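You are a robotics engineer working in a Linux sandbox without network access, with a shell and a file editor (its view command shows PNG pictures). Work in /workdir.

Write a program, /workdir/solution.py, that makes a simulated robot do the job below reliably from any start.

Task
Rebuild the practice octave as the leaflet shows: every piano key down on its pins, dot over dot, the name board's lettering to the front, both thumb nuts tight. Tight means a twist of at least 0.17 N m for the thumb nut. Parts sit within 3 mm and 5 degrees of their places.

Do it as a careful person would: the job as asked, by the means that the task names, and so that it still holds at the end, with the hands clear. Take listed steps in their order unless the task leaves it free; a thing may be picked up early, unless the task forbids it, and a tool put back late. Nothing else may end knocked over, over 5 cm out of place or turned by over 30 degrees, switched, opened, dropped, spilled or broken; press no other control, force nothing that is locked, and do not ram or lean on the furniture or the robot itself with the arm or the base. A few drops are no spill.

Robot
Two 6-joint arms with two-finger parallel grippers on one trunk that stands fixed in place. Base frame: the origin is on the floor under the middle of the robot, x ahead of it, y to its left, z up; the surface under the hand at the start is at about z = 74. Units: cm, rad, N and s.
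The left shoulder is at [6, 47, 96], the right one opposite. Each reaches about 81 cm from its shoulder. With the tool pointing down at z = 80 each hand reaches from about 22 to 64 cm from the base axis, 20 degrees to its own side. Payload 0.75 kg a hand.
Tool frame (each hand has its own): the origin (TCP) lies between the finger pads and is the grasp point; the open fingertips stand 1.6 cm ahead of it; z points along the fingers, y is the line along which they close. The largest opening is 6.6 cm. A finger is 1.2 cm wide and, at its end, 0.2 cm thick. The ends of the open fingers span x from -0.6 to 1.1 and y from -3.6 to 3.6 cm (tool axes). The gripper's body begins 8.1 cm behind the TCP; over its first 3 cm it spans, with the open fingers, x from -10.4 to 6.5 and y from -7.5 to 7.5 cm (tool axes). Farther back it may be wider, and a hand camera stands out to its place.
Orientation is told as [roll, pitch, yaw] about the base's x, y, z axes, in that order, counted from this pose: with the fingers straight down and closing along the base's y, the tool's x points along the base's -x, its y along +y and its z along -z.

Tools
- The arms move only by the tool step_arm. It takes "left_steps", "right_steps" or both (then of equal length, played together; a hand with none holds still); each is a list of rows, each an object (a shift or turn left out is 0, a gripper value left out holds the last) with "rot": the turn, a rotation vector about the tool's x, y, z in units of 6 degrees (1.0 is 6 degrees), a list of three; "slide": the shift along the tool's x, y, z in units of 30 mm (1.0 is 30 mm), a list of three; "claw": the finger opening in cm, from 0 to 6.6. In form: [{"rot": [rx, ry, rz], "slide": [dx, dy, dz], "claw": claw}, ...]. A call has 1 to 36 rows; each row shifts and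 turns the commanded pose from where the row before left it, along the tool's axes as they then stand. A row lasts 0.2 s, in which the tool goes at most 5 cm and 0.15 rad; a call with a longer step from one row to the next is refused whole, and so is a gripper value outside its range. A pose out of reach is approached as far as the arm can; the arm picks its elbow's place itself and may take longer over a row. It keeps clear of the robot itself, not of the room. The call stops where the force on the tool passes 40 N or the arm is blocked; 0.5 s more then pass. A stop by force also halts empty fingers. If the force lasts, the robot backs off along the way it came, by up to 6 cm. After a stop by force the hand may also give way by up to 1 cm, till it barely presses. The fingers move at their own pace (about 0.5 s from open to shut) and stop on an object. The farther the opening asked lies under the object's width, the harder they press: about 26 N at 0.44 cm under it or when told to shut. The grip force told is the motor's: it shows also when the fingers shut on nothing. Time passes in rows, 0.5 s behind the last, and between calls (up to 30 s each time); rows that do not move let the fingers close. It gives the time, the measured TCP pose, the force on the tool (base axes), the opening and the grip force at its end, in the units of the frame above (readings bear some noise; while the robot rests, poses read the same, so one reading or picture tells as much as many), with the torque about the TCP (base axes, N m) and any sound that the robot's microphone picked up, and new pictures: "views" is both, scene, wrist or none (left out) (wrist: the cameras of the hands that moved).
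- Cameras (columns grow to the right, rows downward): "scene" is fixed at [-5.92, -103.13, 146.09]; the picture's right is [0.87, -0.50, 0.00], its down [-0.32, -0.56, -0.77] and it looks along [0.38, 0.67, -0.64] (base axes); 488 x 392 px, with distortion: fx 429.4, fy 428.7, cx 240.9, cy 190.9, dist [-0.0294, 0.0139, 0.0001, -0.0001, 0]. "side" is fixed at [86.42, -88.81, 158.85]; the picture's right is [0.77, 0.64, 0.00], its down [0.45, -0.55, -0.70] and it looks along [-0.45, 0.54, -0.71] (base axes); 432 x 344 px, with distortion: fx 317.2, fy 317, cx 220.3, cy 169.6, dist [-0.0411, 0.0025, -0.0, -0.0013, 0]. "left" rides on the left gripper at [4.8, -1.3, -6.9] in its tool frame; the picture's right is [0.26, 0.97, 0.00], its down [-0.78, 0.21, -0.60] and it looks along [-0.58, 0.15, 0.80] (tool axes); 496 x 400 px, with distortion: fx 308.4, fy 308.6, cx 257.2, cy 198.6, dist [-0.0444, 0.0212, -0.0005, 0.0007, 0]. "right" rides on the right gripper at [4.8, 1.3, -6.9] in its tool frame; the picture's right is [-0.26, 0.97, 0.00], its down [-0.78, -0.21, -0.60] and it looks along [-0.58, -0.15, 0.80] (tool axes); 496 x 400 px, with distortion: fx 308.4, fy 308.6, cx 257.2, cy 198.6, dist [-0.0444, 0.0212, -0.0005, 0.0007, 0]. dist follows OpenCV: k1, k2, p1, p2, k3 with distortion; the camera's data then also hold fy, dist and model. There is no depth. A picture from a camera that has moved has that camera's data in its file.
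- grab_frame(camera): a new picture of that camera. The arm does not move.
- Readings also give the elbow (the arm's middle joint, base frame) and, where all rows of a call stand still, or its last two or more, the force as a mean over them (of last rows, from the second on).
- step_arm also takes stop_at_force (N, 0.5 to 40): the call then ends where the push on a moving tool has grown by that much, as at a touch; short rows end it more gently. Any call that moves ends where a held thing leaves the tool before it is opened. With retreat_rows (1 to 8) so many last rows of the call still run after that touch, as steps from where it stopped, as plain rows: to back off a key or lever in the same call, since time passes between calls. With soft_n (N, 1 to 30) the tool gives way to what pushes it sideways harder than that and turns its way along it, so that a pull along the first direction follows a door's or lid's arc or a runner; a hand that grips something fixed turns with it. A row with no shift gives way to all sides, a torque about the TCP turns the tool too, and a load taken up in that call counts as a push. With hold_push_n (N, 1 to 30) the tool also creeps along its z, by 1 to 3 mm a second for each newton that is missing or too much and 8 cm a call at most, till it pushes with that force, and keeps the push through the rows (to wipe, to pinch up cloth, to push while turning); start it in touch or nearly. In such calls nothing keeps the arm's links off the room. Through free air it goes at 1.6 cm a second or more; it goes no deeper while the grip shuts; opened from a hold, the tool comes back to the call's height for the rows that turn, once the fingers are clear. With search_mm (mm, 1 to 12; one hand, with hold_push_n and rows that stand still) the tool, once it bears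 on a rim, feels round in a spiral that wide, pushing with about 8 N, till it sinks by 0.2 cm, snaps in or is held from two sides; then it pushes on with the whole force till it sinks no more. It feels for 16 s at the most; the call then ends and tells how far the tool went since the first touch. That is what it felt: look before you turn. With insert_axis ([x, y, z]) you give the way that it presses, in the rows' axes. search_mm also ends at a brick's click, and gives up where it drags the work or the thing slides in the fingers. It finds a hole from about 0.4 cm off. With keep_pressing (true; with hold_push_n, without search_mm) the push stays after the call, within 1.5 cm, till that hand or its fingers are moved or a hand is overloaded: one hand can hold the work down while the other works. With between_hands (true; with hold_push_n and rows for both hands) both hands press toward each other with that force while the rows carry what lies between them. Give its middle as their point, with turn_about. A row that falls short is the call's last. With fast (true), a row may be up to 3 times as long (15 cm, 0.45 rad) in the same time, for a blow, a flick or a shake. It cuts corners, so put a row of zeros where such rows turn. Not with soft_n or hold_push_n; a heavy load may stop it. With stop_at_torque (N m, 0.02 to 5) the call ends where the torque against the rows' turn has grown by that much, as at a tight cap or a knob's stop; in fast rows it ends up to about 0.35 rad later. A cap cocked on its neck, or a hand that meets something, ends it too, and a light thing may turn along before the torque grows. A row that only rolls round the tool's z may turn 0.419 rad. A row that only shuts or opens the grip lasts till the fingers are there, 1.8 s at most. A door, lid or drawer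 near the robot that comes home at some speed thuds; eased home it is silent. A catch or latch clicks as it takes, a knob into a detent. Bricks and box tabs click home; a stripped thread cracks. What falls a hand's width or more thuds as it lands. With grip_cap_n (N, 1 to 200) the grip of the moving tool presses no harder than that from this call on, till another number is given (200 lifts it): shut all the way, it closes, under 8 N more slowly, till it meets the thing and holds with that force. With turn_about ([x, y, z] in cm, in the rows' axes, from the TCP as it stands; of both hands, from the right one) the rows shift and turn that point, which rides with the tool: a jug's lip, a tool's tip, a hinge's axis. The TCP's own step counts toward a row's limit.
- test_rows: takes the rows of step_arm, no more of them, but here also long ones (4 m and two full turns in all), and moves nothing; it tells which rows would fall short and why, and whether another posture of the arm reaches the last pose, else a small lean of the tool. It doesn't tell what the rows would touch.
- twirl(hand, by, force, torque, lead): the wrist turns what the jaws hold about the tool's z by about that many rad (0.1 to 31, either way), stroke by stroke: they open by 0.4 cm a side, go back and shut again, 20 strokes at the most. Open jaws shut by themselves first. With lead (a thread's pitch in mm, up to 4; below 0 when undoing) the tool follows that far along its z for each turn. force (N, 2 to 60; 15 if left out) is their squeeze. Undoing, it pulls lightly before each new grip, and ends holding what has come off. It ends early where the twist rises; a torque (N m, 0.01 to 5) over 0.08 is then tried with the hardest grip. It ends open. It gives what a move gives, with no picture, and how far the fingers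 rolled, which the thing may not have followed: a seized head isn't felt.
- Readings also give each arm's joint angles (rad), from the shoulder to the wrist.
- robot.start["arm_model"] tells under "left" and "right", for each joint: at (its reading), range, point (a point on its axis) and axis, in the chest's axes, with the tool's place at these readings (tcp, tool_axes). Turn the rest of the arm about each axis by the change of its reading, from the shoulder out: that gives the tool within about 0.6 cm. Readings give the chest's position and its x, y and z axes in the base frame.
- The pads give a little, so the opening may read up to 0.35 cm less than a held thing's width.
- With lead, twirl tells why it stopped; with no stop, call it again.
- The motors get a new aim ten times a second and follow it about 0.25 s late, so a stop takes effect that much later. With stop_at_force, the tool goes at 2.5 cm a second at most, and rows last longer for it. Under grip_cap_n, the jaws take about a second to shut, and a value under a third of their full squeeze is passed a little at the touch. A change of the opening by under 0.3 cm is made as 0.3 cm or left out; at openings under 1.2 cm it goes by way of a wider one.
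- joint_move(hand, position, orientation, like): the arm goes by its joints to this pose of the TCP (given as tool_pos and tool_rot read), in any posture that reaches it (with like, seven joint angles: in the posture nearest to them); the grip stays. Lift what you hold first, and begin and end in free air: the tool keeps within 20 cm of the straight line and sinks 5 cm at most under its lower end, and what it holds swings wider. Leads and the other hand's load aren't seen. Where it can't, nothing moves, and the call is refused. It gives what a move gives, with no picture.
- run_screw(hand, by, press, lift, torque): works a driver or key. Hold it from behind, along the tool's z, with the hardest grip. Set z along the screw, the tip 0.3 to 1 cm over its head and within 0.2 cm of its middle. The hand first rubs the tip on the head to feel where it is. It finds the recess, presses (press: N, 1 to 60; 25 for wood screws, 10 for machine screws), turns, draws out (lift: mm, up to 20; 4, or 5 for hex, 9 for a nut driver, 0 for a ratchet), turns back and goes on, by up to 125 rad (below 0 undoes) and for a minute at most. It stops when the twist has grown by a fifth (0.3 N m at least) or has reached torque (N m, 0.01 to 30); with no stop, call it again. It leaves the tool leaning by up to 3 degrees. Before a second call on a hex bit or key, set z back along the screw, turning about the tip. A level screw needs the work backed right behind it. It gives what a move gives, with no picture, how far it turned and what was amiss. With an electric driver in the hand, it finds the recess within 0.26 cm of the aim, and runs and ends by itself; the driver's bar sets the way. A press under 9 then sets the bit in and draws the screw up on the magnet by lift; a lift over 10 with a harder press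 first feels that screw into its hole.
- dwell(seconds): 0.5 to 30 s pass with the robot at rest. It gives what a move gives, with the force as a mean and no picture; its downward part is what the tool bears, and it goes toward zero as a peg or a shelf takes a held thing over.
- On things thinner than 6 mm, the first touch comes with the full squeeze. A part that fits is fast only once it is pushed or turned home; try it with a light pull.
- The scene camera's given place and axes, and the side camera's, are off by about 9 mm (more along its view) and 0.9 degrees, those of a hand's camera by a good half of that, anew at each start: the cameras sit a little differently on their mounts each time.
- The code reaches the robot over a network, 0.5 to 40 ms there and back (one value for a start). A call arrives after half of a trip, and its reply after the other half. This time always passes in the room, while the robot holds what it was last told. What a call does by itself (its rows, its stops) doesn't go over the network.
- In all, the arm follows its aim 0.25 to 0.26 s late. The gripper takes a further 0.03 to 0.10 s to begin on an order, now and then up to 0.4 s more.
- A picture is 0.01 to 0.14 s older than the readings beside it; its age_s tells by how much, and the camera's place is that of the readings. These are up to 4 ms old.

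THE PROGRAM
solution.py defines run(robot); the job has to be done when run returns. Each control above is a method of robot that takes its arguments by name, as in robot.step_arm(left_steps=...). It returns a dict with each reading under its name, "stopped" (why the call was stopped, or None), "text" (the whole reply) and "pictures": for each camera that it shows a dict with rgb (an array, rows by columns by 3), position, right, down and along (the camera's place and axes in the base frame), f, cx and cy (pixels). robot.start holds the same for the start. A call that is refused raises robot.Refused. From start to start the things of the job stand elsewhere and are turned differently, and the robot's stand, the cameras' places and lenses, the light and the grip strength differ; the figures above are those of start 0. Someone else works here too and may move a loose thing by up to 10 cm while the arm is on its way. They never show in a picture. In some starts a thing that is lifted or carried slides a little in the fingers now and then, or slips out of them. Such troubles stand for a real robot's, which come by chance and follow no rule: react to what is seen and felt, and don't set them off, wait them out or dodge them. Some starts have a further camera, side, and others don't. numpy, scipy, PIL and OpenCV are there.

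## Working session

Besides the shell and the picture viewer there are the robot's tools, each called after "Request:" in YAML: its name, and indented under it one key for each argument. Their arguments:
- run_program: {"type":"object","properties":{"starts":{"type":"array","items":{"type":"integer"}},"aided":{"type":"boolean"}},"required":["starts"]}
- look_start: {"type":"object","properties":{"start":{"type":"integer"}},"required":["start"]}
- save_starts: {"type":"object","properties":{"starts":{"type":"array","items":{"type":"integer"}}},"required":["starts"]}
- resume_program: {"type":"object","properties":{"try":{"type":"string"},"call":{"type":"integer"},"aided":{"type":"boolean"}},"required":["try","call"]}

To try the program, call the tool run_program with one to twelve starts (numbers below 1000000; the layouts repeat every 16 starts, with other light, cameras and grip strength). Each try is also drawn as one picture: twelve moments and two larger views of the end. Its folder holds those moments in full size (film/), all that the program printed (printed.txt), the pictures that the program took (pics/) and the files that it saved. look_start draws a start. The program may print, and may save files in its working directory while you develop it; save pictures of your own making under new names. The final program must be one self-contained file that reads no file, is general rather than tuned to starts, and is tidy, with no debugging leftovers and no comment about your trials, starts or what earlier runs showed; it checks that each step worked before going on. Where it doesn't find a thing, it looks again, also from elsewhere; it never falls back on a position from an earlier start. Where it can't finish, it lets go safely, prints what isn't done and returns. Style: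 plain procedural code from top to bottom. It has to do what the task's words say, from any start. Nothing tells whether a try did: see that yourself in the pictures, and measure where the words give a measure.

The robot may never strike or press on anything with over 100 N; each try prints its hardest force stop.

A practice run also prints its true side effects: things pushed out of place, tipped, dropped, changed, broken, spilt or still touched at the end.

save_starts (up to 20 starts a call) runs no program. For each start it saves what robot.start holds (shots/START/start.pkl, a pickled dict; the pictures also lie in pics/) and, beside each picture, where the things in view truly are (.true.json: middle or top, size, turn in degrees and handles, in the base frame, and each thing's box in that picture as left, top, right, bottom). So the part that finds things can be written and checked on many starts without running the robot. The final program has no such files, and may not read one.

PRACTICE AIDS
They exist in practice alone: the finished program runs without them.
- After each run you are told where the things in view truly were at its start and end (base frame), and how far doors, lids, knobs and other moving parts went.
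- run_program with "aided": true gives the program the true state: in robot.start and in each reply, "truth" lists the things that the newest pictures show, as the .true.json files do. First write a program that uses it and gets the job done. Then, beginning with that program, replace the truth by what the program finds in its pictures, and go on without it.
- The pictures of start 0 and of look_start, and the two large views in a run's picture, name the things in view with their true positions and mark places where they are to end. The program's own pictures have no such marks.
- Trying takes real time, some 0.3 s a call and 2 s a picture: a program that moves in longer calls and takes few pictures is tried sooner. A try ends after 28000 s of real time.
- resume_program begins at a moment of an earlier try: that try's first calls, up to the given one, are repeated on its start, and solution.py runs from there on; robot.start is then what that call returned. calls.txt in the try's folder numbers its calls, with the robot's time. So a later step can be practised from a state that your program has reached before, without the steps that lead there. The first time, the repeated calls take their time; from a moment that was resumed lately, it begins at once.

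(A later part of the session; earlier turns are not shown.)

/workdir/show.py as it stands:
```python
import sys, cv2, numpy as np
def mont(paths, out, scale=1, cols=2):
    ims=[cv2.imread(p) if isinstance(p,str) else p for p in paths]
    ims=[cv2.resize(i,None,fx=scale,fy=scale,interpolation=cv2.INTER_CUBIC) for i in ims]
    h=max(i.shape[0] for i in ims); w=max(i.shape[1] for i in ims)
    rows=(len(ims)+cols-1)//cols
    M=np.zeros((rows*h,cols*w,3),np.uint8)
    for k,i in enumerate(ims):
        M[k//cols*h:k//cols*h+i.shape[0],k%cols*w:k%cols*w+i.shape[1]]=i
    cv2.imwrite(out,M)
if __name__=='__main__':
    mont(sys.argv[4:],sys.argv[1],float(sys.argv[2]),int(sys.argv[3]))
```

View /workdir/tmp/a.png

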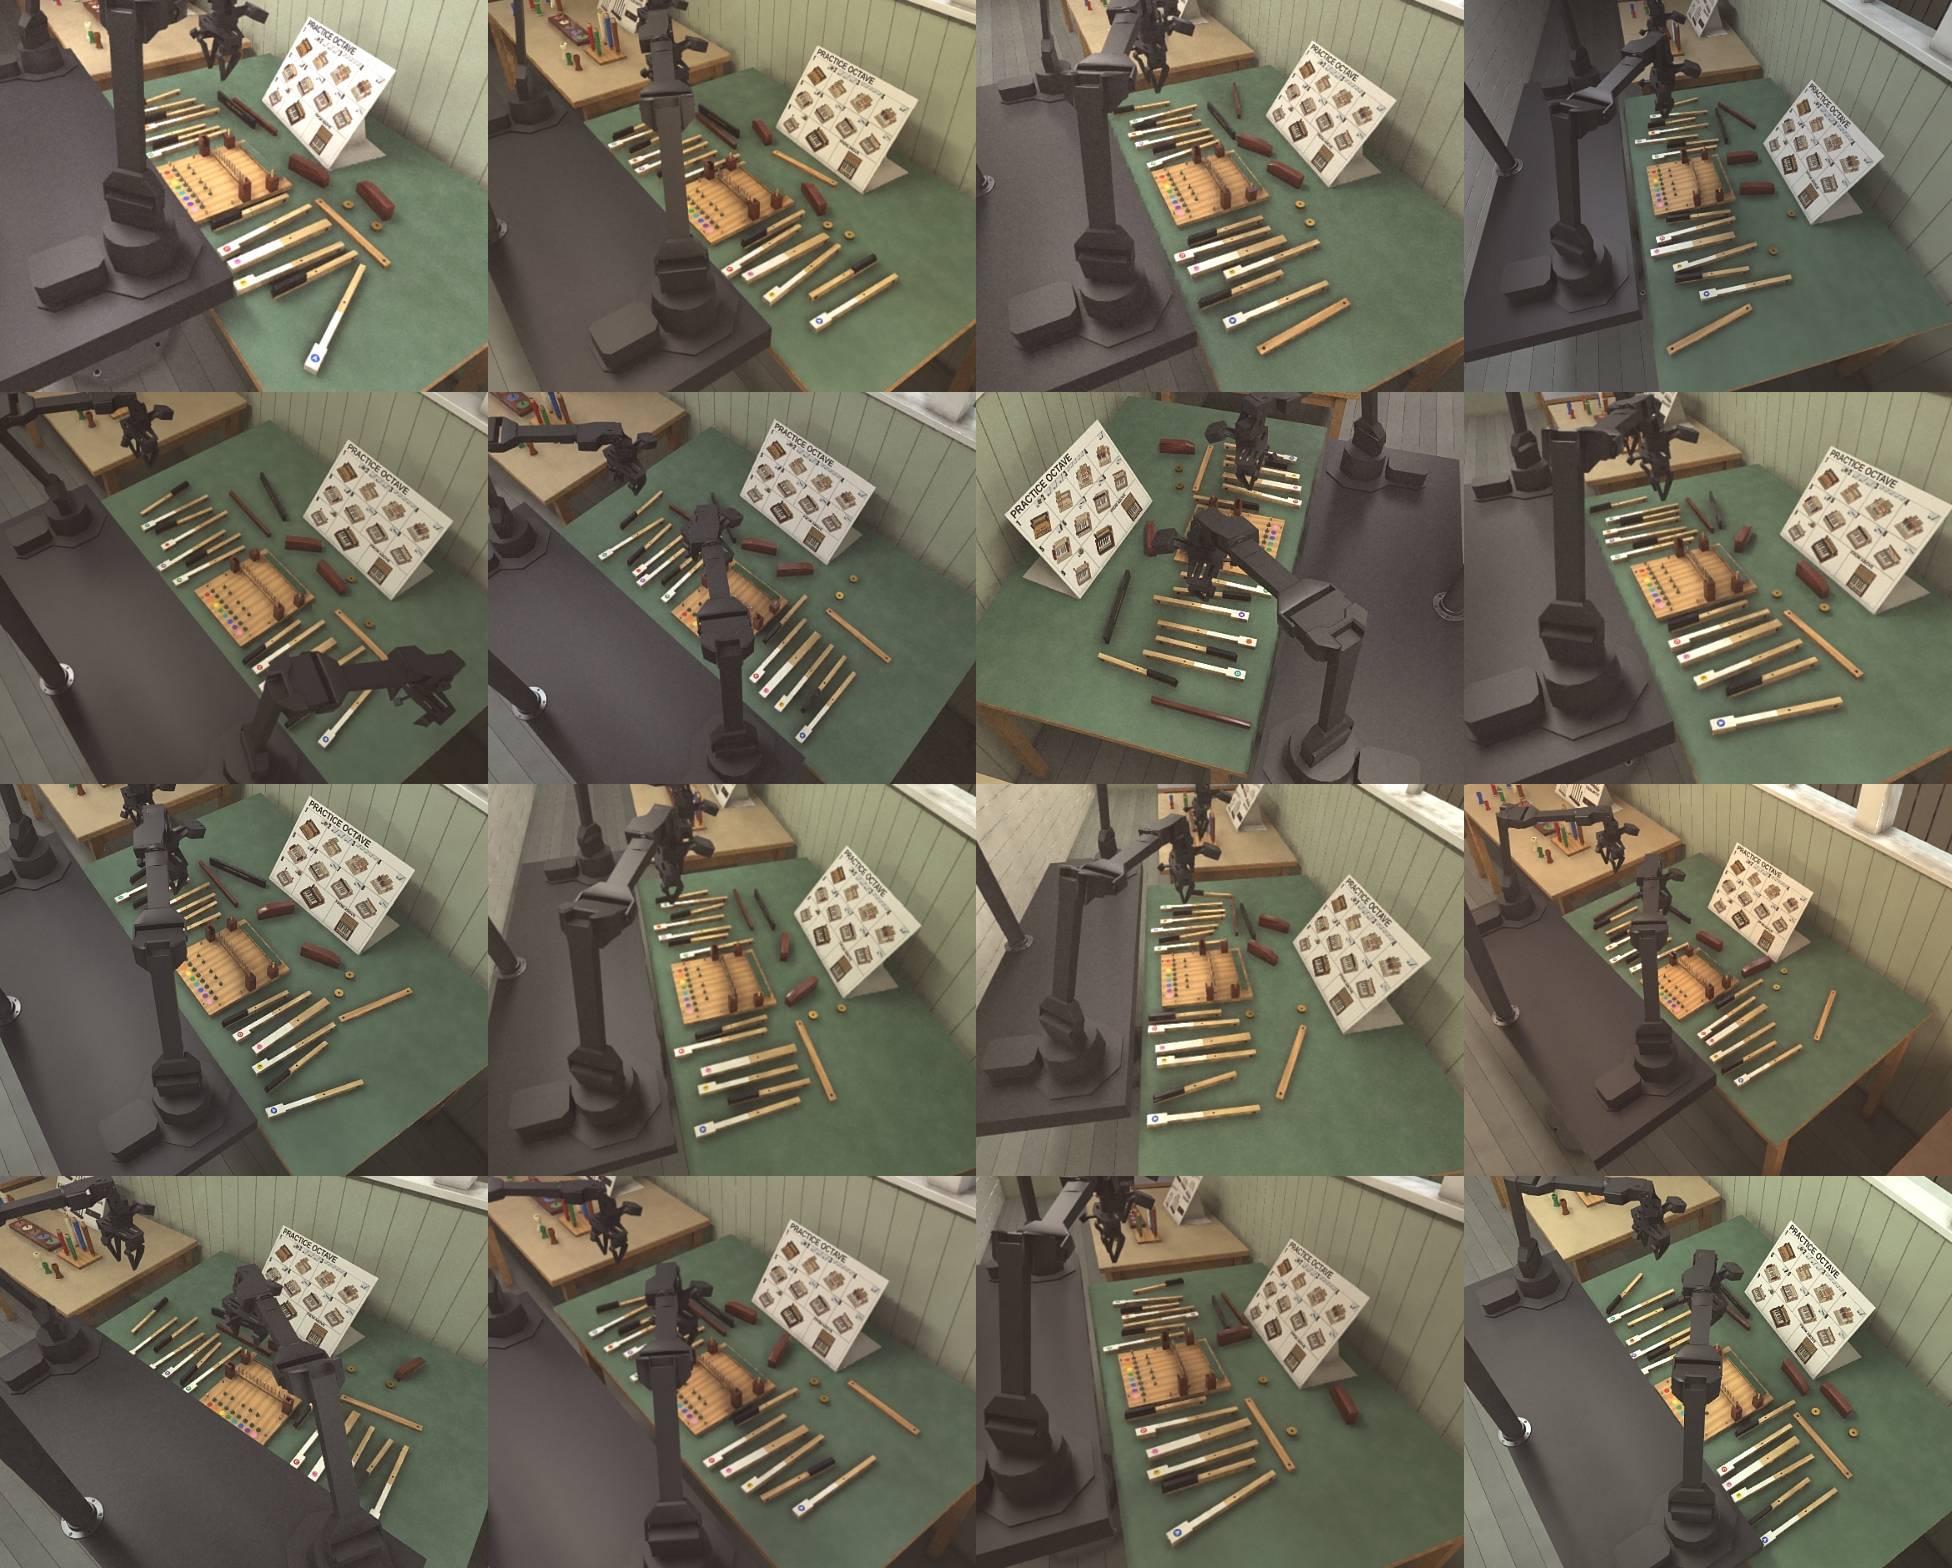

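View /workdir/tmp/b.png

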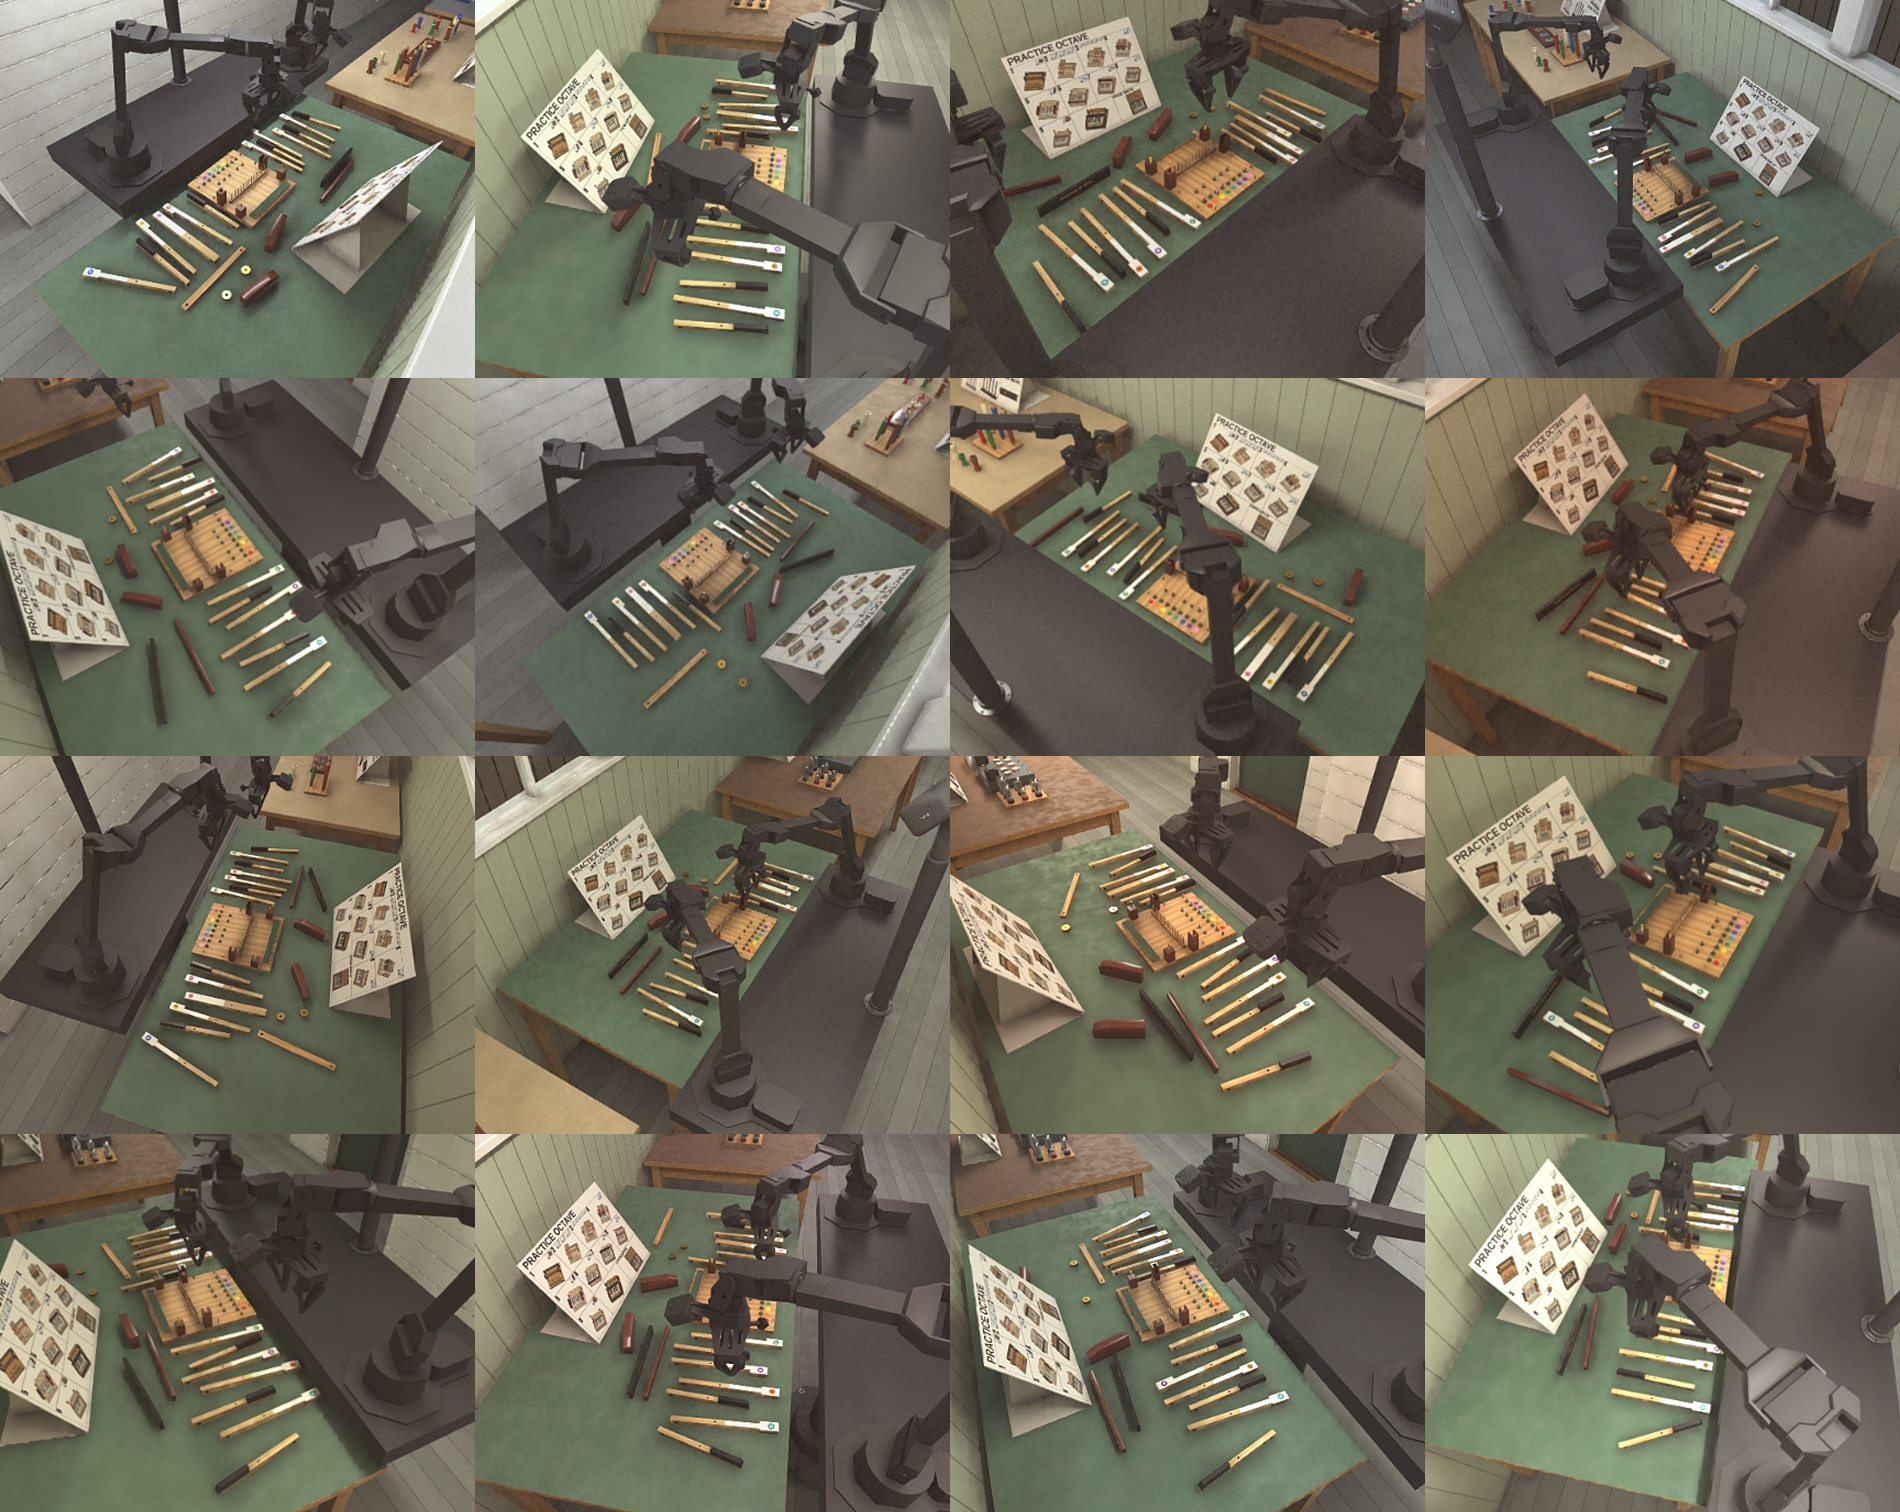

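```bash
cd /workdir; cat > ex_lib.py <<'E'
import numpy as np, pickle, os, time
from scipy.spatial.transform import Rotation as Rot
R0=np.diag([-1.,1.,-1.])
def rmat(rpy): return Rot.from_euler('xyz',rpy).as_matrix()@R0
def rpy(R): return Rot.from_matrix(R@R0).as_euler('xyz')
class S: pass
st=S(); st.log=[]
def init(robot):
    st.robot=robot; st.last=robot.start
def pose(h,r=None):
    r=r or st.last
    return np.array(r[h+'_tool_pos']), rmat(r[h+'_tool_rot'])
def rows_between(p0,Ra,p1,Rb,vmax=4.0,wmax=0.13,n=None):
    w=Rot.from_matrix(Ra.T@Rb).as_rotvec()
    n=n or int(max(1,np.ceil(np.linalg.norm(p1-p0)/vmax),np.ceil(np.linalg.norm(w)/wmax)))
    rows=[];R=Ra
    for i in range(n):
        rows.append({'slide':list(map(float,R.T@(p1-p0)/n/3)),'rot':list(map(float,w/n/np.radians(6)))})
        R=R@Rot.from_rotvec(w/n).as_matrix()
    return rows
def call(name,**k):
    r=getattr(st.robot,name)(**k)
    if h_has(r): st.last=r
    st.log.append((name,k,r))
    return r
def h_has(r): return 'left_tool_pos' in r
def goto(h,p,R,views='none',claw=None,**k):
    p0,Ra=pose(h)
    rows=rows_between(p0,Ra,np.array(p,float),R)
    if claw is not None: rows[0]['claw']=claw
    while rows:
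        r=call('step_arm',**{h+'_steps':rows[:36]},views=views if len(rows)<=36 else 'none',**k); rows=rows[36:]
    q,Q=pose(h)
    print(h,'goto',np.round(p,2),'err',np.round(q-p,2),np.round(np.degrees(Rot.from_matrix(Q@R.T).as_rotvec()),2),'F',r[h+'_contact_force'],r['stopped'],'t',r['time_s'])
    return r
def save(n='log.pkl'):
    pickle.dump((st.robot.start,st.log),open(n,'wb'))
E
cat > main.py <<'E'
def run(robot):
    init(robot)
    print(os.getcwd(), os.listdir('.'), os.path.exists('/workdir/ex_lib.py'), os.cpu_count())
    print(robot.start.keys())
    print([t['name'] for t in robot.start['truth']] if isinstance(robot.start['truth'],list) else robot.start['truth'])
    t=time.time()
    r=call('step_arm',right_steps=[{'slide':[0,0,0]}])
    print(r['text']); print(r.keys())
    r=call('step_arm',right_steps=[{'slide':[0,0,0]}]); print(r['right_tool_pos'],r['time_s'])
    r=call('step_arm',right_steps=[{'slide':[0,0,1]}]); print(r['right_tool_pos'],r['time_s'])
    r=call('step_arm',right_steps=[{'slide':[0,0,-1]}]); print(r['right_tool_pos'],r['time_s'])
    r=call('step_arm',right_steps=[{'slide':[0,0,0]}]); print(r['right_tool_pos'],r['time_s'])
    for i in range(5):
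        r=call('step_arm',right_steps=[{'slide':[0,0.03,0]}]); print(r['right_tool_pos'],r['time_s'])
    for i in range(8):
        r=call('step_arm',right_steps=[{'slide':[0,-0.03,0]}]); print(r['right_tool_pos'],r['time_s'])
    goto('left',[33,30,104],rmat([0,0,0]))
    # leaflet
    for p in ([54,-22,97],[56,-12,97],[58,-12,104],[58,-22,104]):
        goto('right',p,rmat([0,-0.35,0.26]),views='wrist',claw=0.0 if False else 6.6)
    print(time.time()-t)
    goto('right',[35,-22,104],rmat([0,0,0.0]))
    for p in ([26,-23,100],[22,-23,92],[22,-23,85],[28,-23,86],[34,-23,87],[38,-23,87]):
        r=goto('right',p,rmat([0,0,0.26]),views='wrist')
    print(r['text']); print(r['truth'])
    save()
E
cat ex_lib.py main.py > solution.py
```

```text
(no output)
```

Request:
run_program:
  starts: [0]
  aided: true

```text
start 0: the program ran to its end; ended at 27 s after 30 calls; force stops 0; side effects: none; picture: runs/002_start0/film.png
truly, at the start (base frame, cm): red dot piano key middle [34.3, -47.0, 74.9], turned -85.0 degrees; orange dot piano key middle [37.2, 6.7, 74.9], turned -91.0 degrees; yellow dot piano key middle [32.8, -57.8, 74.9], turned -92.0 degrees; green dot piano key middle [33.0, -7.0, 74.9], turned -89.0 degrees; teal dot piano key middle [33.5, 16.4, 74.9], turned -92.0 degrees; blue dot piano key middle [33.9, -71.8, 74.9], turned -61.0 degrees; purple dot piano key middle [29.0, 0.6, 74.9], turned -91.0 degrees; pink dot piano key middle [34.5, -52.1, 74.9], turned -90.0 degrees; black piano key middle [36.6, 11.0, 75.5], turned -90.0 degrees; black piano key middle [34.3, -3.2, 75.5], turned -90.0 degrees; black piano key middle [34.1, -39.8, 75.5], turned -89.0 degrees; black piano key middle [36.0, -62.2, 75.5], turned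 -90.0 degrees; black piano key middle [34.1, 22.9, 75.5], turned -80.0 degrees; cheek block middle [54.9, -34.6, 76.2], turned 14.0 degrees; cheek block middle [62.0, -51.5, 76.2], turned 170.0 degrees; front strip middle [58.0, -2.3, 75.1], turned -88.0 degrees
truly, at the end (base frame, cm): red dot piano key middle [34.3, -47.0, 74.9], turned -85.0 degrees; orange dot piano key middle [37.2, 6.7, 74.9], turned -91.0 degrees; yellow dot piano key middle [32.8, -57.8, 74.9], turned -92.0 degrees; green dot piano key middle [33.0, -7.0, 74.9], turned -89.0 degrees; teal dot piano key middle [33.5, 16.4, 74.9], turned -92.0 degrees; blue dot piano key middle [33.9, -71.8, 74.9], turned -61.0 degrees; purple dot piano key middle [29.0, 0.6, 74.9], turned -91.0 degrees; pink dot piano key middle [34.5, -52.1, 74.9], turned -90.0 degrees; black piano key middle [36.6, 11.0, 75.5], turned -90.0 degrees; black piano key middle [34.3, -3.2, 75.5], turned -90.0 degrees; black piano key middle [34.1, -39.8, 75.5], turned -89.0 degrees; black piano key middle [36.0, -62.2, 75.5], turned -90.0 degrees; black piano key middle [34.1, 22.9, 75.5], turned -80.0 degrees; cheek block middle [54.9, -34.6, 76.2], turned 14.0 degrees; cheek block middle [62.0, -51.5, 76.2], turned 170.0 degrees; front strip middle [58.0, -2.3, 75.1], turned -88.0 degrees
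right_joint angles: [0.644, 0.304, 0.0, 1.826, 0.002, 1.014, 0.379]
right_elbow: [17.7, -38.2, 122.8]
right joints allow a turn about the tool's z of: [2.618, -3.316]
chest position: [-0.01, 0.01, 96.01]
chest axes: [[1.0, 0.0, 0.0], [0.0, 1.0, 0.0], [0.0, 0.0, 1.0]]
[{'name': 'red dot piano key', 'centre': [34.3, -47.0, 74.9], 'size': [2.2, 26.0, 1.8], 'yaw': -85.0, 'tilt': 0, 'foot_top_z': [74.0, 75.8]}, {'name': 'orange dot piano key', 'centre': [37.2, 6.7, 74.9], 'size': [2.2, 26.0, 1.8], 'yaw': -91.0, 'tilt': 0, 'foot_top_z': [74.0, 75.8]}, {'name': 'yellow dot piano key', 'centre': [32.8, -57.8, 74.9], 'size': [2.2, 26.0, 1.8], 'yaw': -92.0, 'tilt': 0, 'foot_top_z': [74.0, 75.8]}, {'name': 'green dot piano key', 'centre': [33.0, -7.0, 74.9], 'size': [2.2, 26.0, 1.8], 'yaw': -89.0, 'tilt': 0, 'foot_top_z': [74.0, 75.8]}, {'name': 'teal dot piano key', 'centre': [33.5, 16.4, 74.9], 'size': [2.2, 26.0, 1.8], 'yaw': -92.0, 'tilt': 0, 'foot_top_z': [74.0, 75.8]}, {'name': 'blue dot piano key', 'centre': [33.9, -71.8, 74.9], 'size': [2.2, 26.0, 1.8], 'yaw': -61.0, 'tilt': 0, 'foot_top_z': [74.0, 75.8]}, {'name': 'purple dot piano key', 'centre': [29.0, 0.6, 74.9], 'size': [2.2, 26.0, 1.8], 'yaw': -91.0, 'tilt': 0, 'foot_top_z': [74.0, 75.8]}, {'name': 'pink dot piano key', 'centre': [34.5, -52.1, 74.9], 'size': [2.2, 26.0, 1.8], 'yaw': -90.0, 'tilt': 0, 'foot_top_z': [74.0, 75.8]}, {'name': 'black piano key', 'centre': [36.6, 11.0, 75.5], 'size': [1.2, 21.3, 3.0], 'yaw': -90.0, 'tilt': 0, 'foot_top_z': [74.0, 77.0]}, {'name': 'black piano key', 'centre': [34.3, -3.2, 75.5], 'size': [1.2, 21.3, 3.0], 'yaw': -90.0, 'tilt': 0, 'foot_top_z': [74.0, 77.0]}, {'name': 'black piano key', 'centre': [34.1, -39.8, 75.5], 'size': [1.2, 21.3, 3.0], 'yaw': -89.0, 'tilt': 0, 'foot_top_z':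 [74.0, 77.0]}, {'name': 'black piano key', 'centre': [36.0, -62.2, 75.5], 'size': [1.2, 21.3, 3.0], 'yaw': -90.0, 'tilt': 0, 'foot_top_z': [74.0, 77.0]}, {'name': 'black piano key', 'centre': [34.1, 22.9, 75.5], 'size': [1.2, 21.3, 3.0], 'yaw': -80.0, 'tilt': 0, 'foot_top_z': [74.0, 77.0]}, {'name': 'cheek block', 'centre': [54.9, -34.6, 76.2], 'size': [2.4, 12.0, 4.4], 'yaw': 14.0, 'tilt': 0, 'foot_top_z': [74.0, 78.4]}, {'name': 'cheek block', 'centre': [62.0, -51.5, 76.2], 'size': [2.4, 12.0, 4.4], 'yaw': 170.0, 'tilt': 0, 'foot_top_z': [74.0, 78.4]}, {'name': 'front strip', 'centre': [58.0, -2.3, 75.1], 'size': [23.9, 1.1, 2.2], 'yaw': -88.0, 'tilt': 0, 'foot_top_z': [74.0, 76.2]}]
```

```bash
cd /workdir; ls -R runs/002_start0 | head -60; cut -c1-400 runs/002_start0/printed.txt; cat runs/002_start0/calls.txt | head
```

```text
runs/002_start0:
calls.txt
film
film.png
log.pkl
pics
printed.txt
solution.py

runs/002_start0/film:
00_0s.png
01_0s.png
02_5s.png
03_5s.png
04_10s.png
05_10s.png
06_16s.png
07_16s.png
08_22s.png
09_22s.png
10_27s.png
11_27s.png

runs/002_start0/pics:
000_left.json
000_left.png
000_right.json
000_right.png
000_scene.json
000_scene.png
000_side.json
000_side.png
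022_right.json
022_right.png
024_right.json
024_right.png
025_right.json
025_right.png
026_right.json
026_right.png
028_right.json
028_right.png
030_right.json
030_right.png
031_right.json
031_right.png
032_right.json
032_right.png
033_right.json
033_right.png
034_right.json
034_right.png
/workdir/runs/002_start0 ['.link', 'solution.py', 'printed.txt', 'pics'] True 2
dict_keys(['stopped', 'text', 'time_s', 'left_tool_pos', 'left_tool_rot', 'left_contact_force', 'left_moment', 'left_grip_width', 'left_grasp_force', 'left_joint angles', 'left_elbow', 'right_tool_pos', 'right_tool_rot', 'right_contact_force', 'right_moment', 'right_grip_width', 'right_grasp_force', 'right_joint angles', 'right_elbow', 'chest position', 'chest axes', 'truth', 'pictures', 'arm_mode
['red dot piano key', 'orange dot piano key', 'yellow dot piano key', 'green dot piano key', 'teal dot piano key', 'blue dot piano key', 'purple dot piano key', 'pink dot piano key', 'black piano key', 'black piano key', 'black piano key', 'black piano key', 'black piano key', 'cheek block', 'cheek block', 'front strip']
time_s: 0.7
left_tool_pos: [33.52, 11.26, 104.63]
left_tool_rot: [0.009, 0.009, -0.002]
left_contact_force: [-2.8, 4.3, -3.0]
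left_mean force: [-2.59, 2.68, -2.27]
left_moment: [-0.15, -0.18, 0.02]
left_grip_width: 6.61
left_grasp_force: 0.1
left_joint angles: [0.913, 0.333, 0.0, 1.164, 0.002, 1.656, 0.911]
left_elbow: [15.41, 34.82, 122.4]
right_tool_pos: [37.14, -19.3, 102.13]
right_tool_rot: [-0.009, 0.007, 0.002]
right_contact_force: [-2.2, -2.0, -2.5]
right_mean force: [-1.4, -1.51, -1.21]
right_moment: [0.14, -0.09, 0.02]
right_grip_width: 6.61
right_grasp_force: 0.1
right_joint angles: [0.728, 0.208, 0.0, 1.431, -0.002, 1.515, 0.726]
right_elbow: [15.0, -38.99, 124.11]
right joints allow a turn about the tool's z of: [2.269, -3.665]
chest position: [-0.01, 0.01, 96.01]
chest axes: [[1.0, 0.0, 0.0], [0.0, 1.0, 0.0], [0.0, 0.0, 1.0]]
dict_keys(['stopped', 'text', 'time_s', 'left_tool_pos', 'left_tool_rot', 'left_contact_force', 'left_mean force', 'left_moment', 'left_grip_width', 'left_grasp_force', 'left_joint angles', 'left_elbow', 'right_tool_pos', 'right_tool_rot', 'right_contact_force', 'right_mean force', 'right_moment', 'right_grip_width', 'right_grasp_force', 'right_joint angles', 'right_elbow', "right joints allow a t
[37.14, -19.3, 102.14] 1.5
[37.14, -19.29, 99.93] 2.2
[37.0, -19.43, 101.6] 2.9
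[37.03, -19.36, 101.86] 3.6
[37.05, -19.35, 101.88] 4.3
[37.09, -19.32, 102.0] 5.0
[37.06, -19.22, 102.09] 5.8
[37.01, -19.14, 102.11] 6.5
[37.02, -19.06, 102.21] 7.2
[37.01, -19.02, 102.26] 7.9
[37.01, -19.01, 102.28] 8.6
[37.01, -19.01, 102.27] 9.3
[37.05, -19.06, 102.27] 10.1
[37.1, -19.12, 102.28] 10.8
[37.11, -19.13, 102.27] 11.5
[37.11, -19.21, 102.19] 12.2
[37.2, -19.29, 102.2] 12.9
left goto [ 33  30 104] err [ 0.09 -0.22 -0.21] [ 0.4   0.92 -0.  ] F [8.3, -6.2, 3.0] None t 14.6
right goto [ 54 -22  97] err [-0.51 -0.23  0.34] [ 0.01  0.6  -0.17] F [-12.0, -5.7, -2.1] None t 16.1
right goto [ 56 -12  97] err [ 0.36 -0.13 -0.01] [ 0.02 -0.47  0.36] F [-15.4, -11.3, -4.4] None t 17.2
right goto [ 58 -12 104] err [-0.62  0.14 -2.27] [ 0.86 -0.96 -0.06] F [-3.8, -2.7, 0.1] None t 18.1
right goto [ 58 -22 104] err [ 0.21  0.18 -2.38] [-1.27  2.21  0.06] F [18.0, 9.2, 5.4] None t 19.3
11.789866209030151
right goto [ 35 -22 104] err [ 0.24 -0.2   0.64] [ 0.4  -1.83  0.18] F [8.0, 7.1, 2.5] None t 21.1
right goto [ 26 -23 100] err [-0.19  0.01  0.28] [-0.32  0.09 -0.4 ] F [5.1, 6.8, 3.1] None t 22.2
right goto [ 22 -23  92] err [0.02 0.08 0.85] [ 1.03 -0.73  0.29] F [0.6, 0.2, 3.5] None t 23.3
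right goto [ 22 -23  85] err [-0.04  0.14 -0.02] [ 0.32 -0.33 -0.11] F [2.4, 1.4, 4.3] None t 24.2
right goto [ 28 -23  86] err [-0.55 -0.27 -0.52] [-0.36  0.68  0.  ] F [-5.6, -6.1, 0.1] None t 25.1
right goto [ 34 -23  87] err [-0.12  0.11 -0.08] [0.   0.   0.11] F [-7.2, -5.7, -0.5] None t 26.1
right goto [ 38 -23  87] err [ 0.05  0.06 -0.02] [0.   0.   0.17] F [-8.3, -5.4, -0.4] None t 27.0
time_s: 27.0
left_tool_pos: [33.0, 29.94, 103.74]
left_tool_rot: [0.003, 0.016, 0.0]
left_contact_force: [3.8, -2.9, 0.7]
left_moment: [0.1, 0.08, 0.01]
left_grip_width: 6.61
left_grasp_force: 0.0
left_joint angles: [0.56, -0.119, 0.0, 1.782, 0.007, 1.494, 0.559]
left_elbow: [8.01, 45.72, 126.5]
right_tool_pos: [38.05, -22.94, 86.98]
right_tool_rot: [0.0, 0.0, 0.263]
right_contact_force: [-8.3, -5.4, -0.4]
right_moment: [0.21, -0.15, -0.09]
right_grip_width: 6.61
right_grasp_force: 0.0
right_joint angles: [0.644, 0.304, 0.0, 1.826, 0.002, 1.014, 0.379]
right_elbow: [17.7, -38.2, 122.8]
right joints allow a turn about the tool's z of: [2.618, -3.316]
chest position: [-0.01, 0.01, 96.01]
chest axes: [[1.0, 0.0, 0.0], [0.0, 1.0, 0.0], [0.0, 0.0, 1.0]]
[{'name': 'red dot piano key', 'centre': [34.3, -47.0, 74.9], 'size': [2.2, 26.0, 1.8], 'yaw': -85.0, 'tilt': 0, 'foot_top_z': [74.0, 75.8]}, {'name': 'orange dot piano key', 'centre': [37.2, 6.7, 74.9], 'size': [2.2, 26.0, 1.8], 'yaw': -91.0, 'tilt': 0, 'foot_top_z': [74.0, 75.8]}, {'name': 'yellow dot piano key', 'centre': [32.8, -57.8, 74.9], 'size': [2.2, 26.0, 1.8], 'yaw': -92.0, 'tilt': 0, '
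1 0.7 s step_arm
2 1.5 s step_arm
3 2.2 s step_arm
4 2.9 s step_arm
5 3.6 s step_arm
6 4.3 s step_arm
7 5.0 s step_arm
8 5.8 s step_arm
9 6.5 s step_arm
10 7.2 s step_arm
```

```bash
cd /workdir; P=runs/002_start0/pics; python3 - <<'E'
import cv2
from show import mont
P='runs/002_start0/pics/'
mont([cv2.rotate(cv2.imread(P+f'{i:03d}_right.png'),cv2.ROTATE_180) for i in (22,24,25,26)],'tmp/a.png',2,2)
mont([cv2.rotate(cv2.imread(P+f'{i:03d}_right.png'),cv2.ROTATE_180) for i in (28,30,31,32,33,34)],'tmp/b.png',1.6,2)
E
```

```text
(no output)
```

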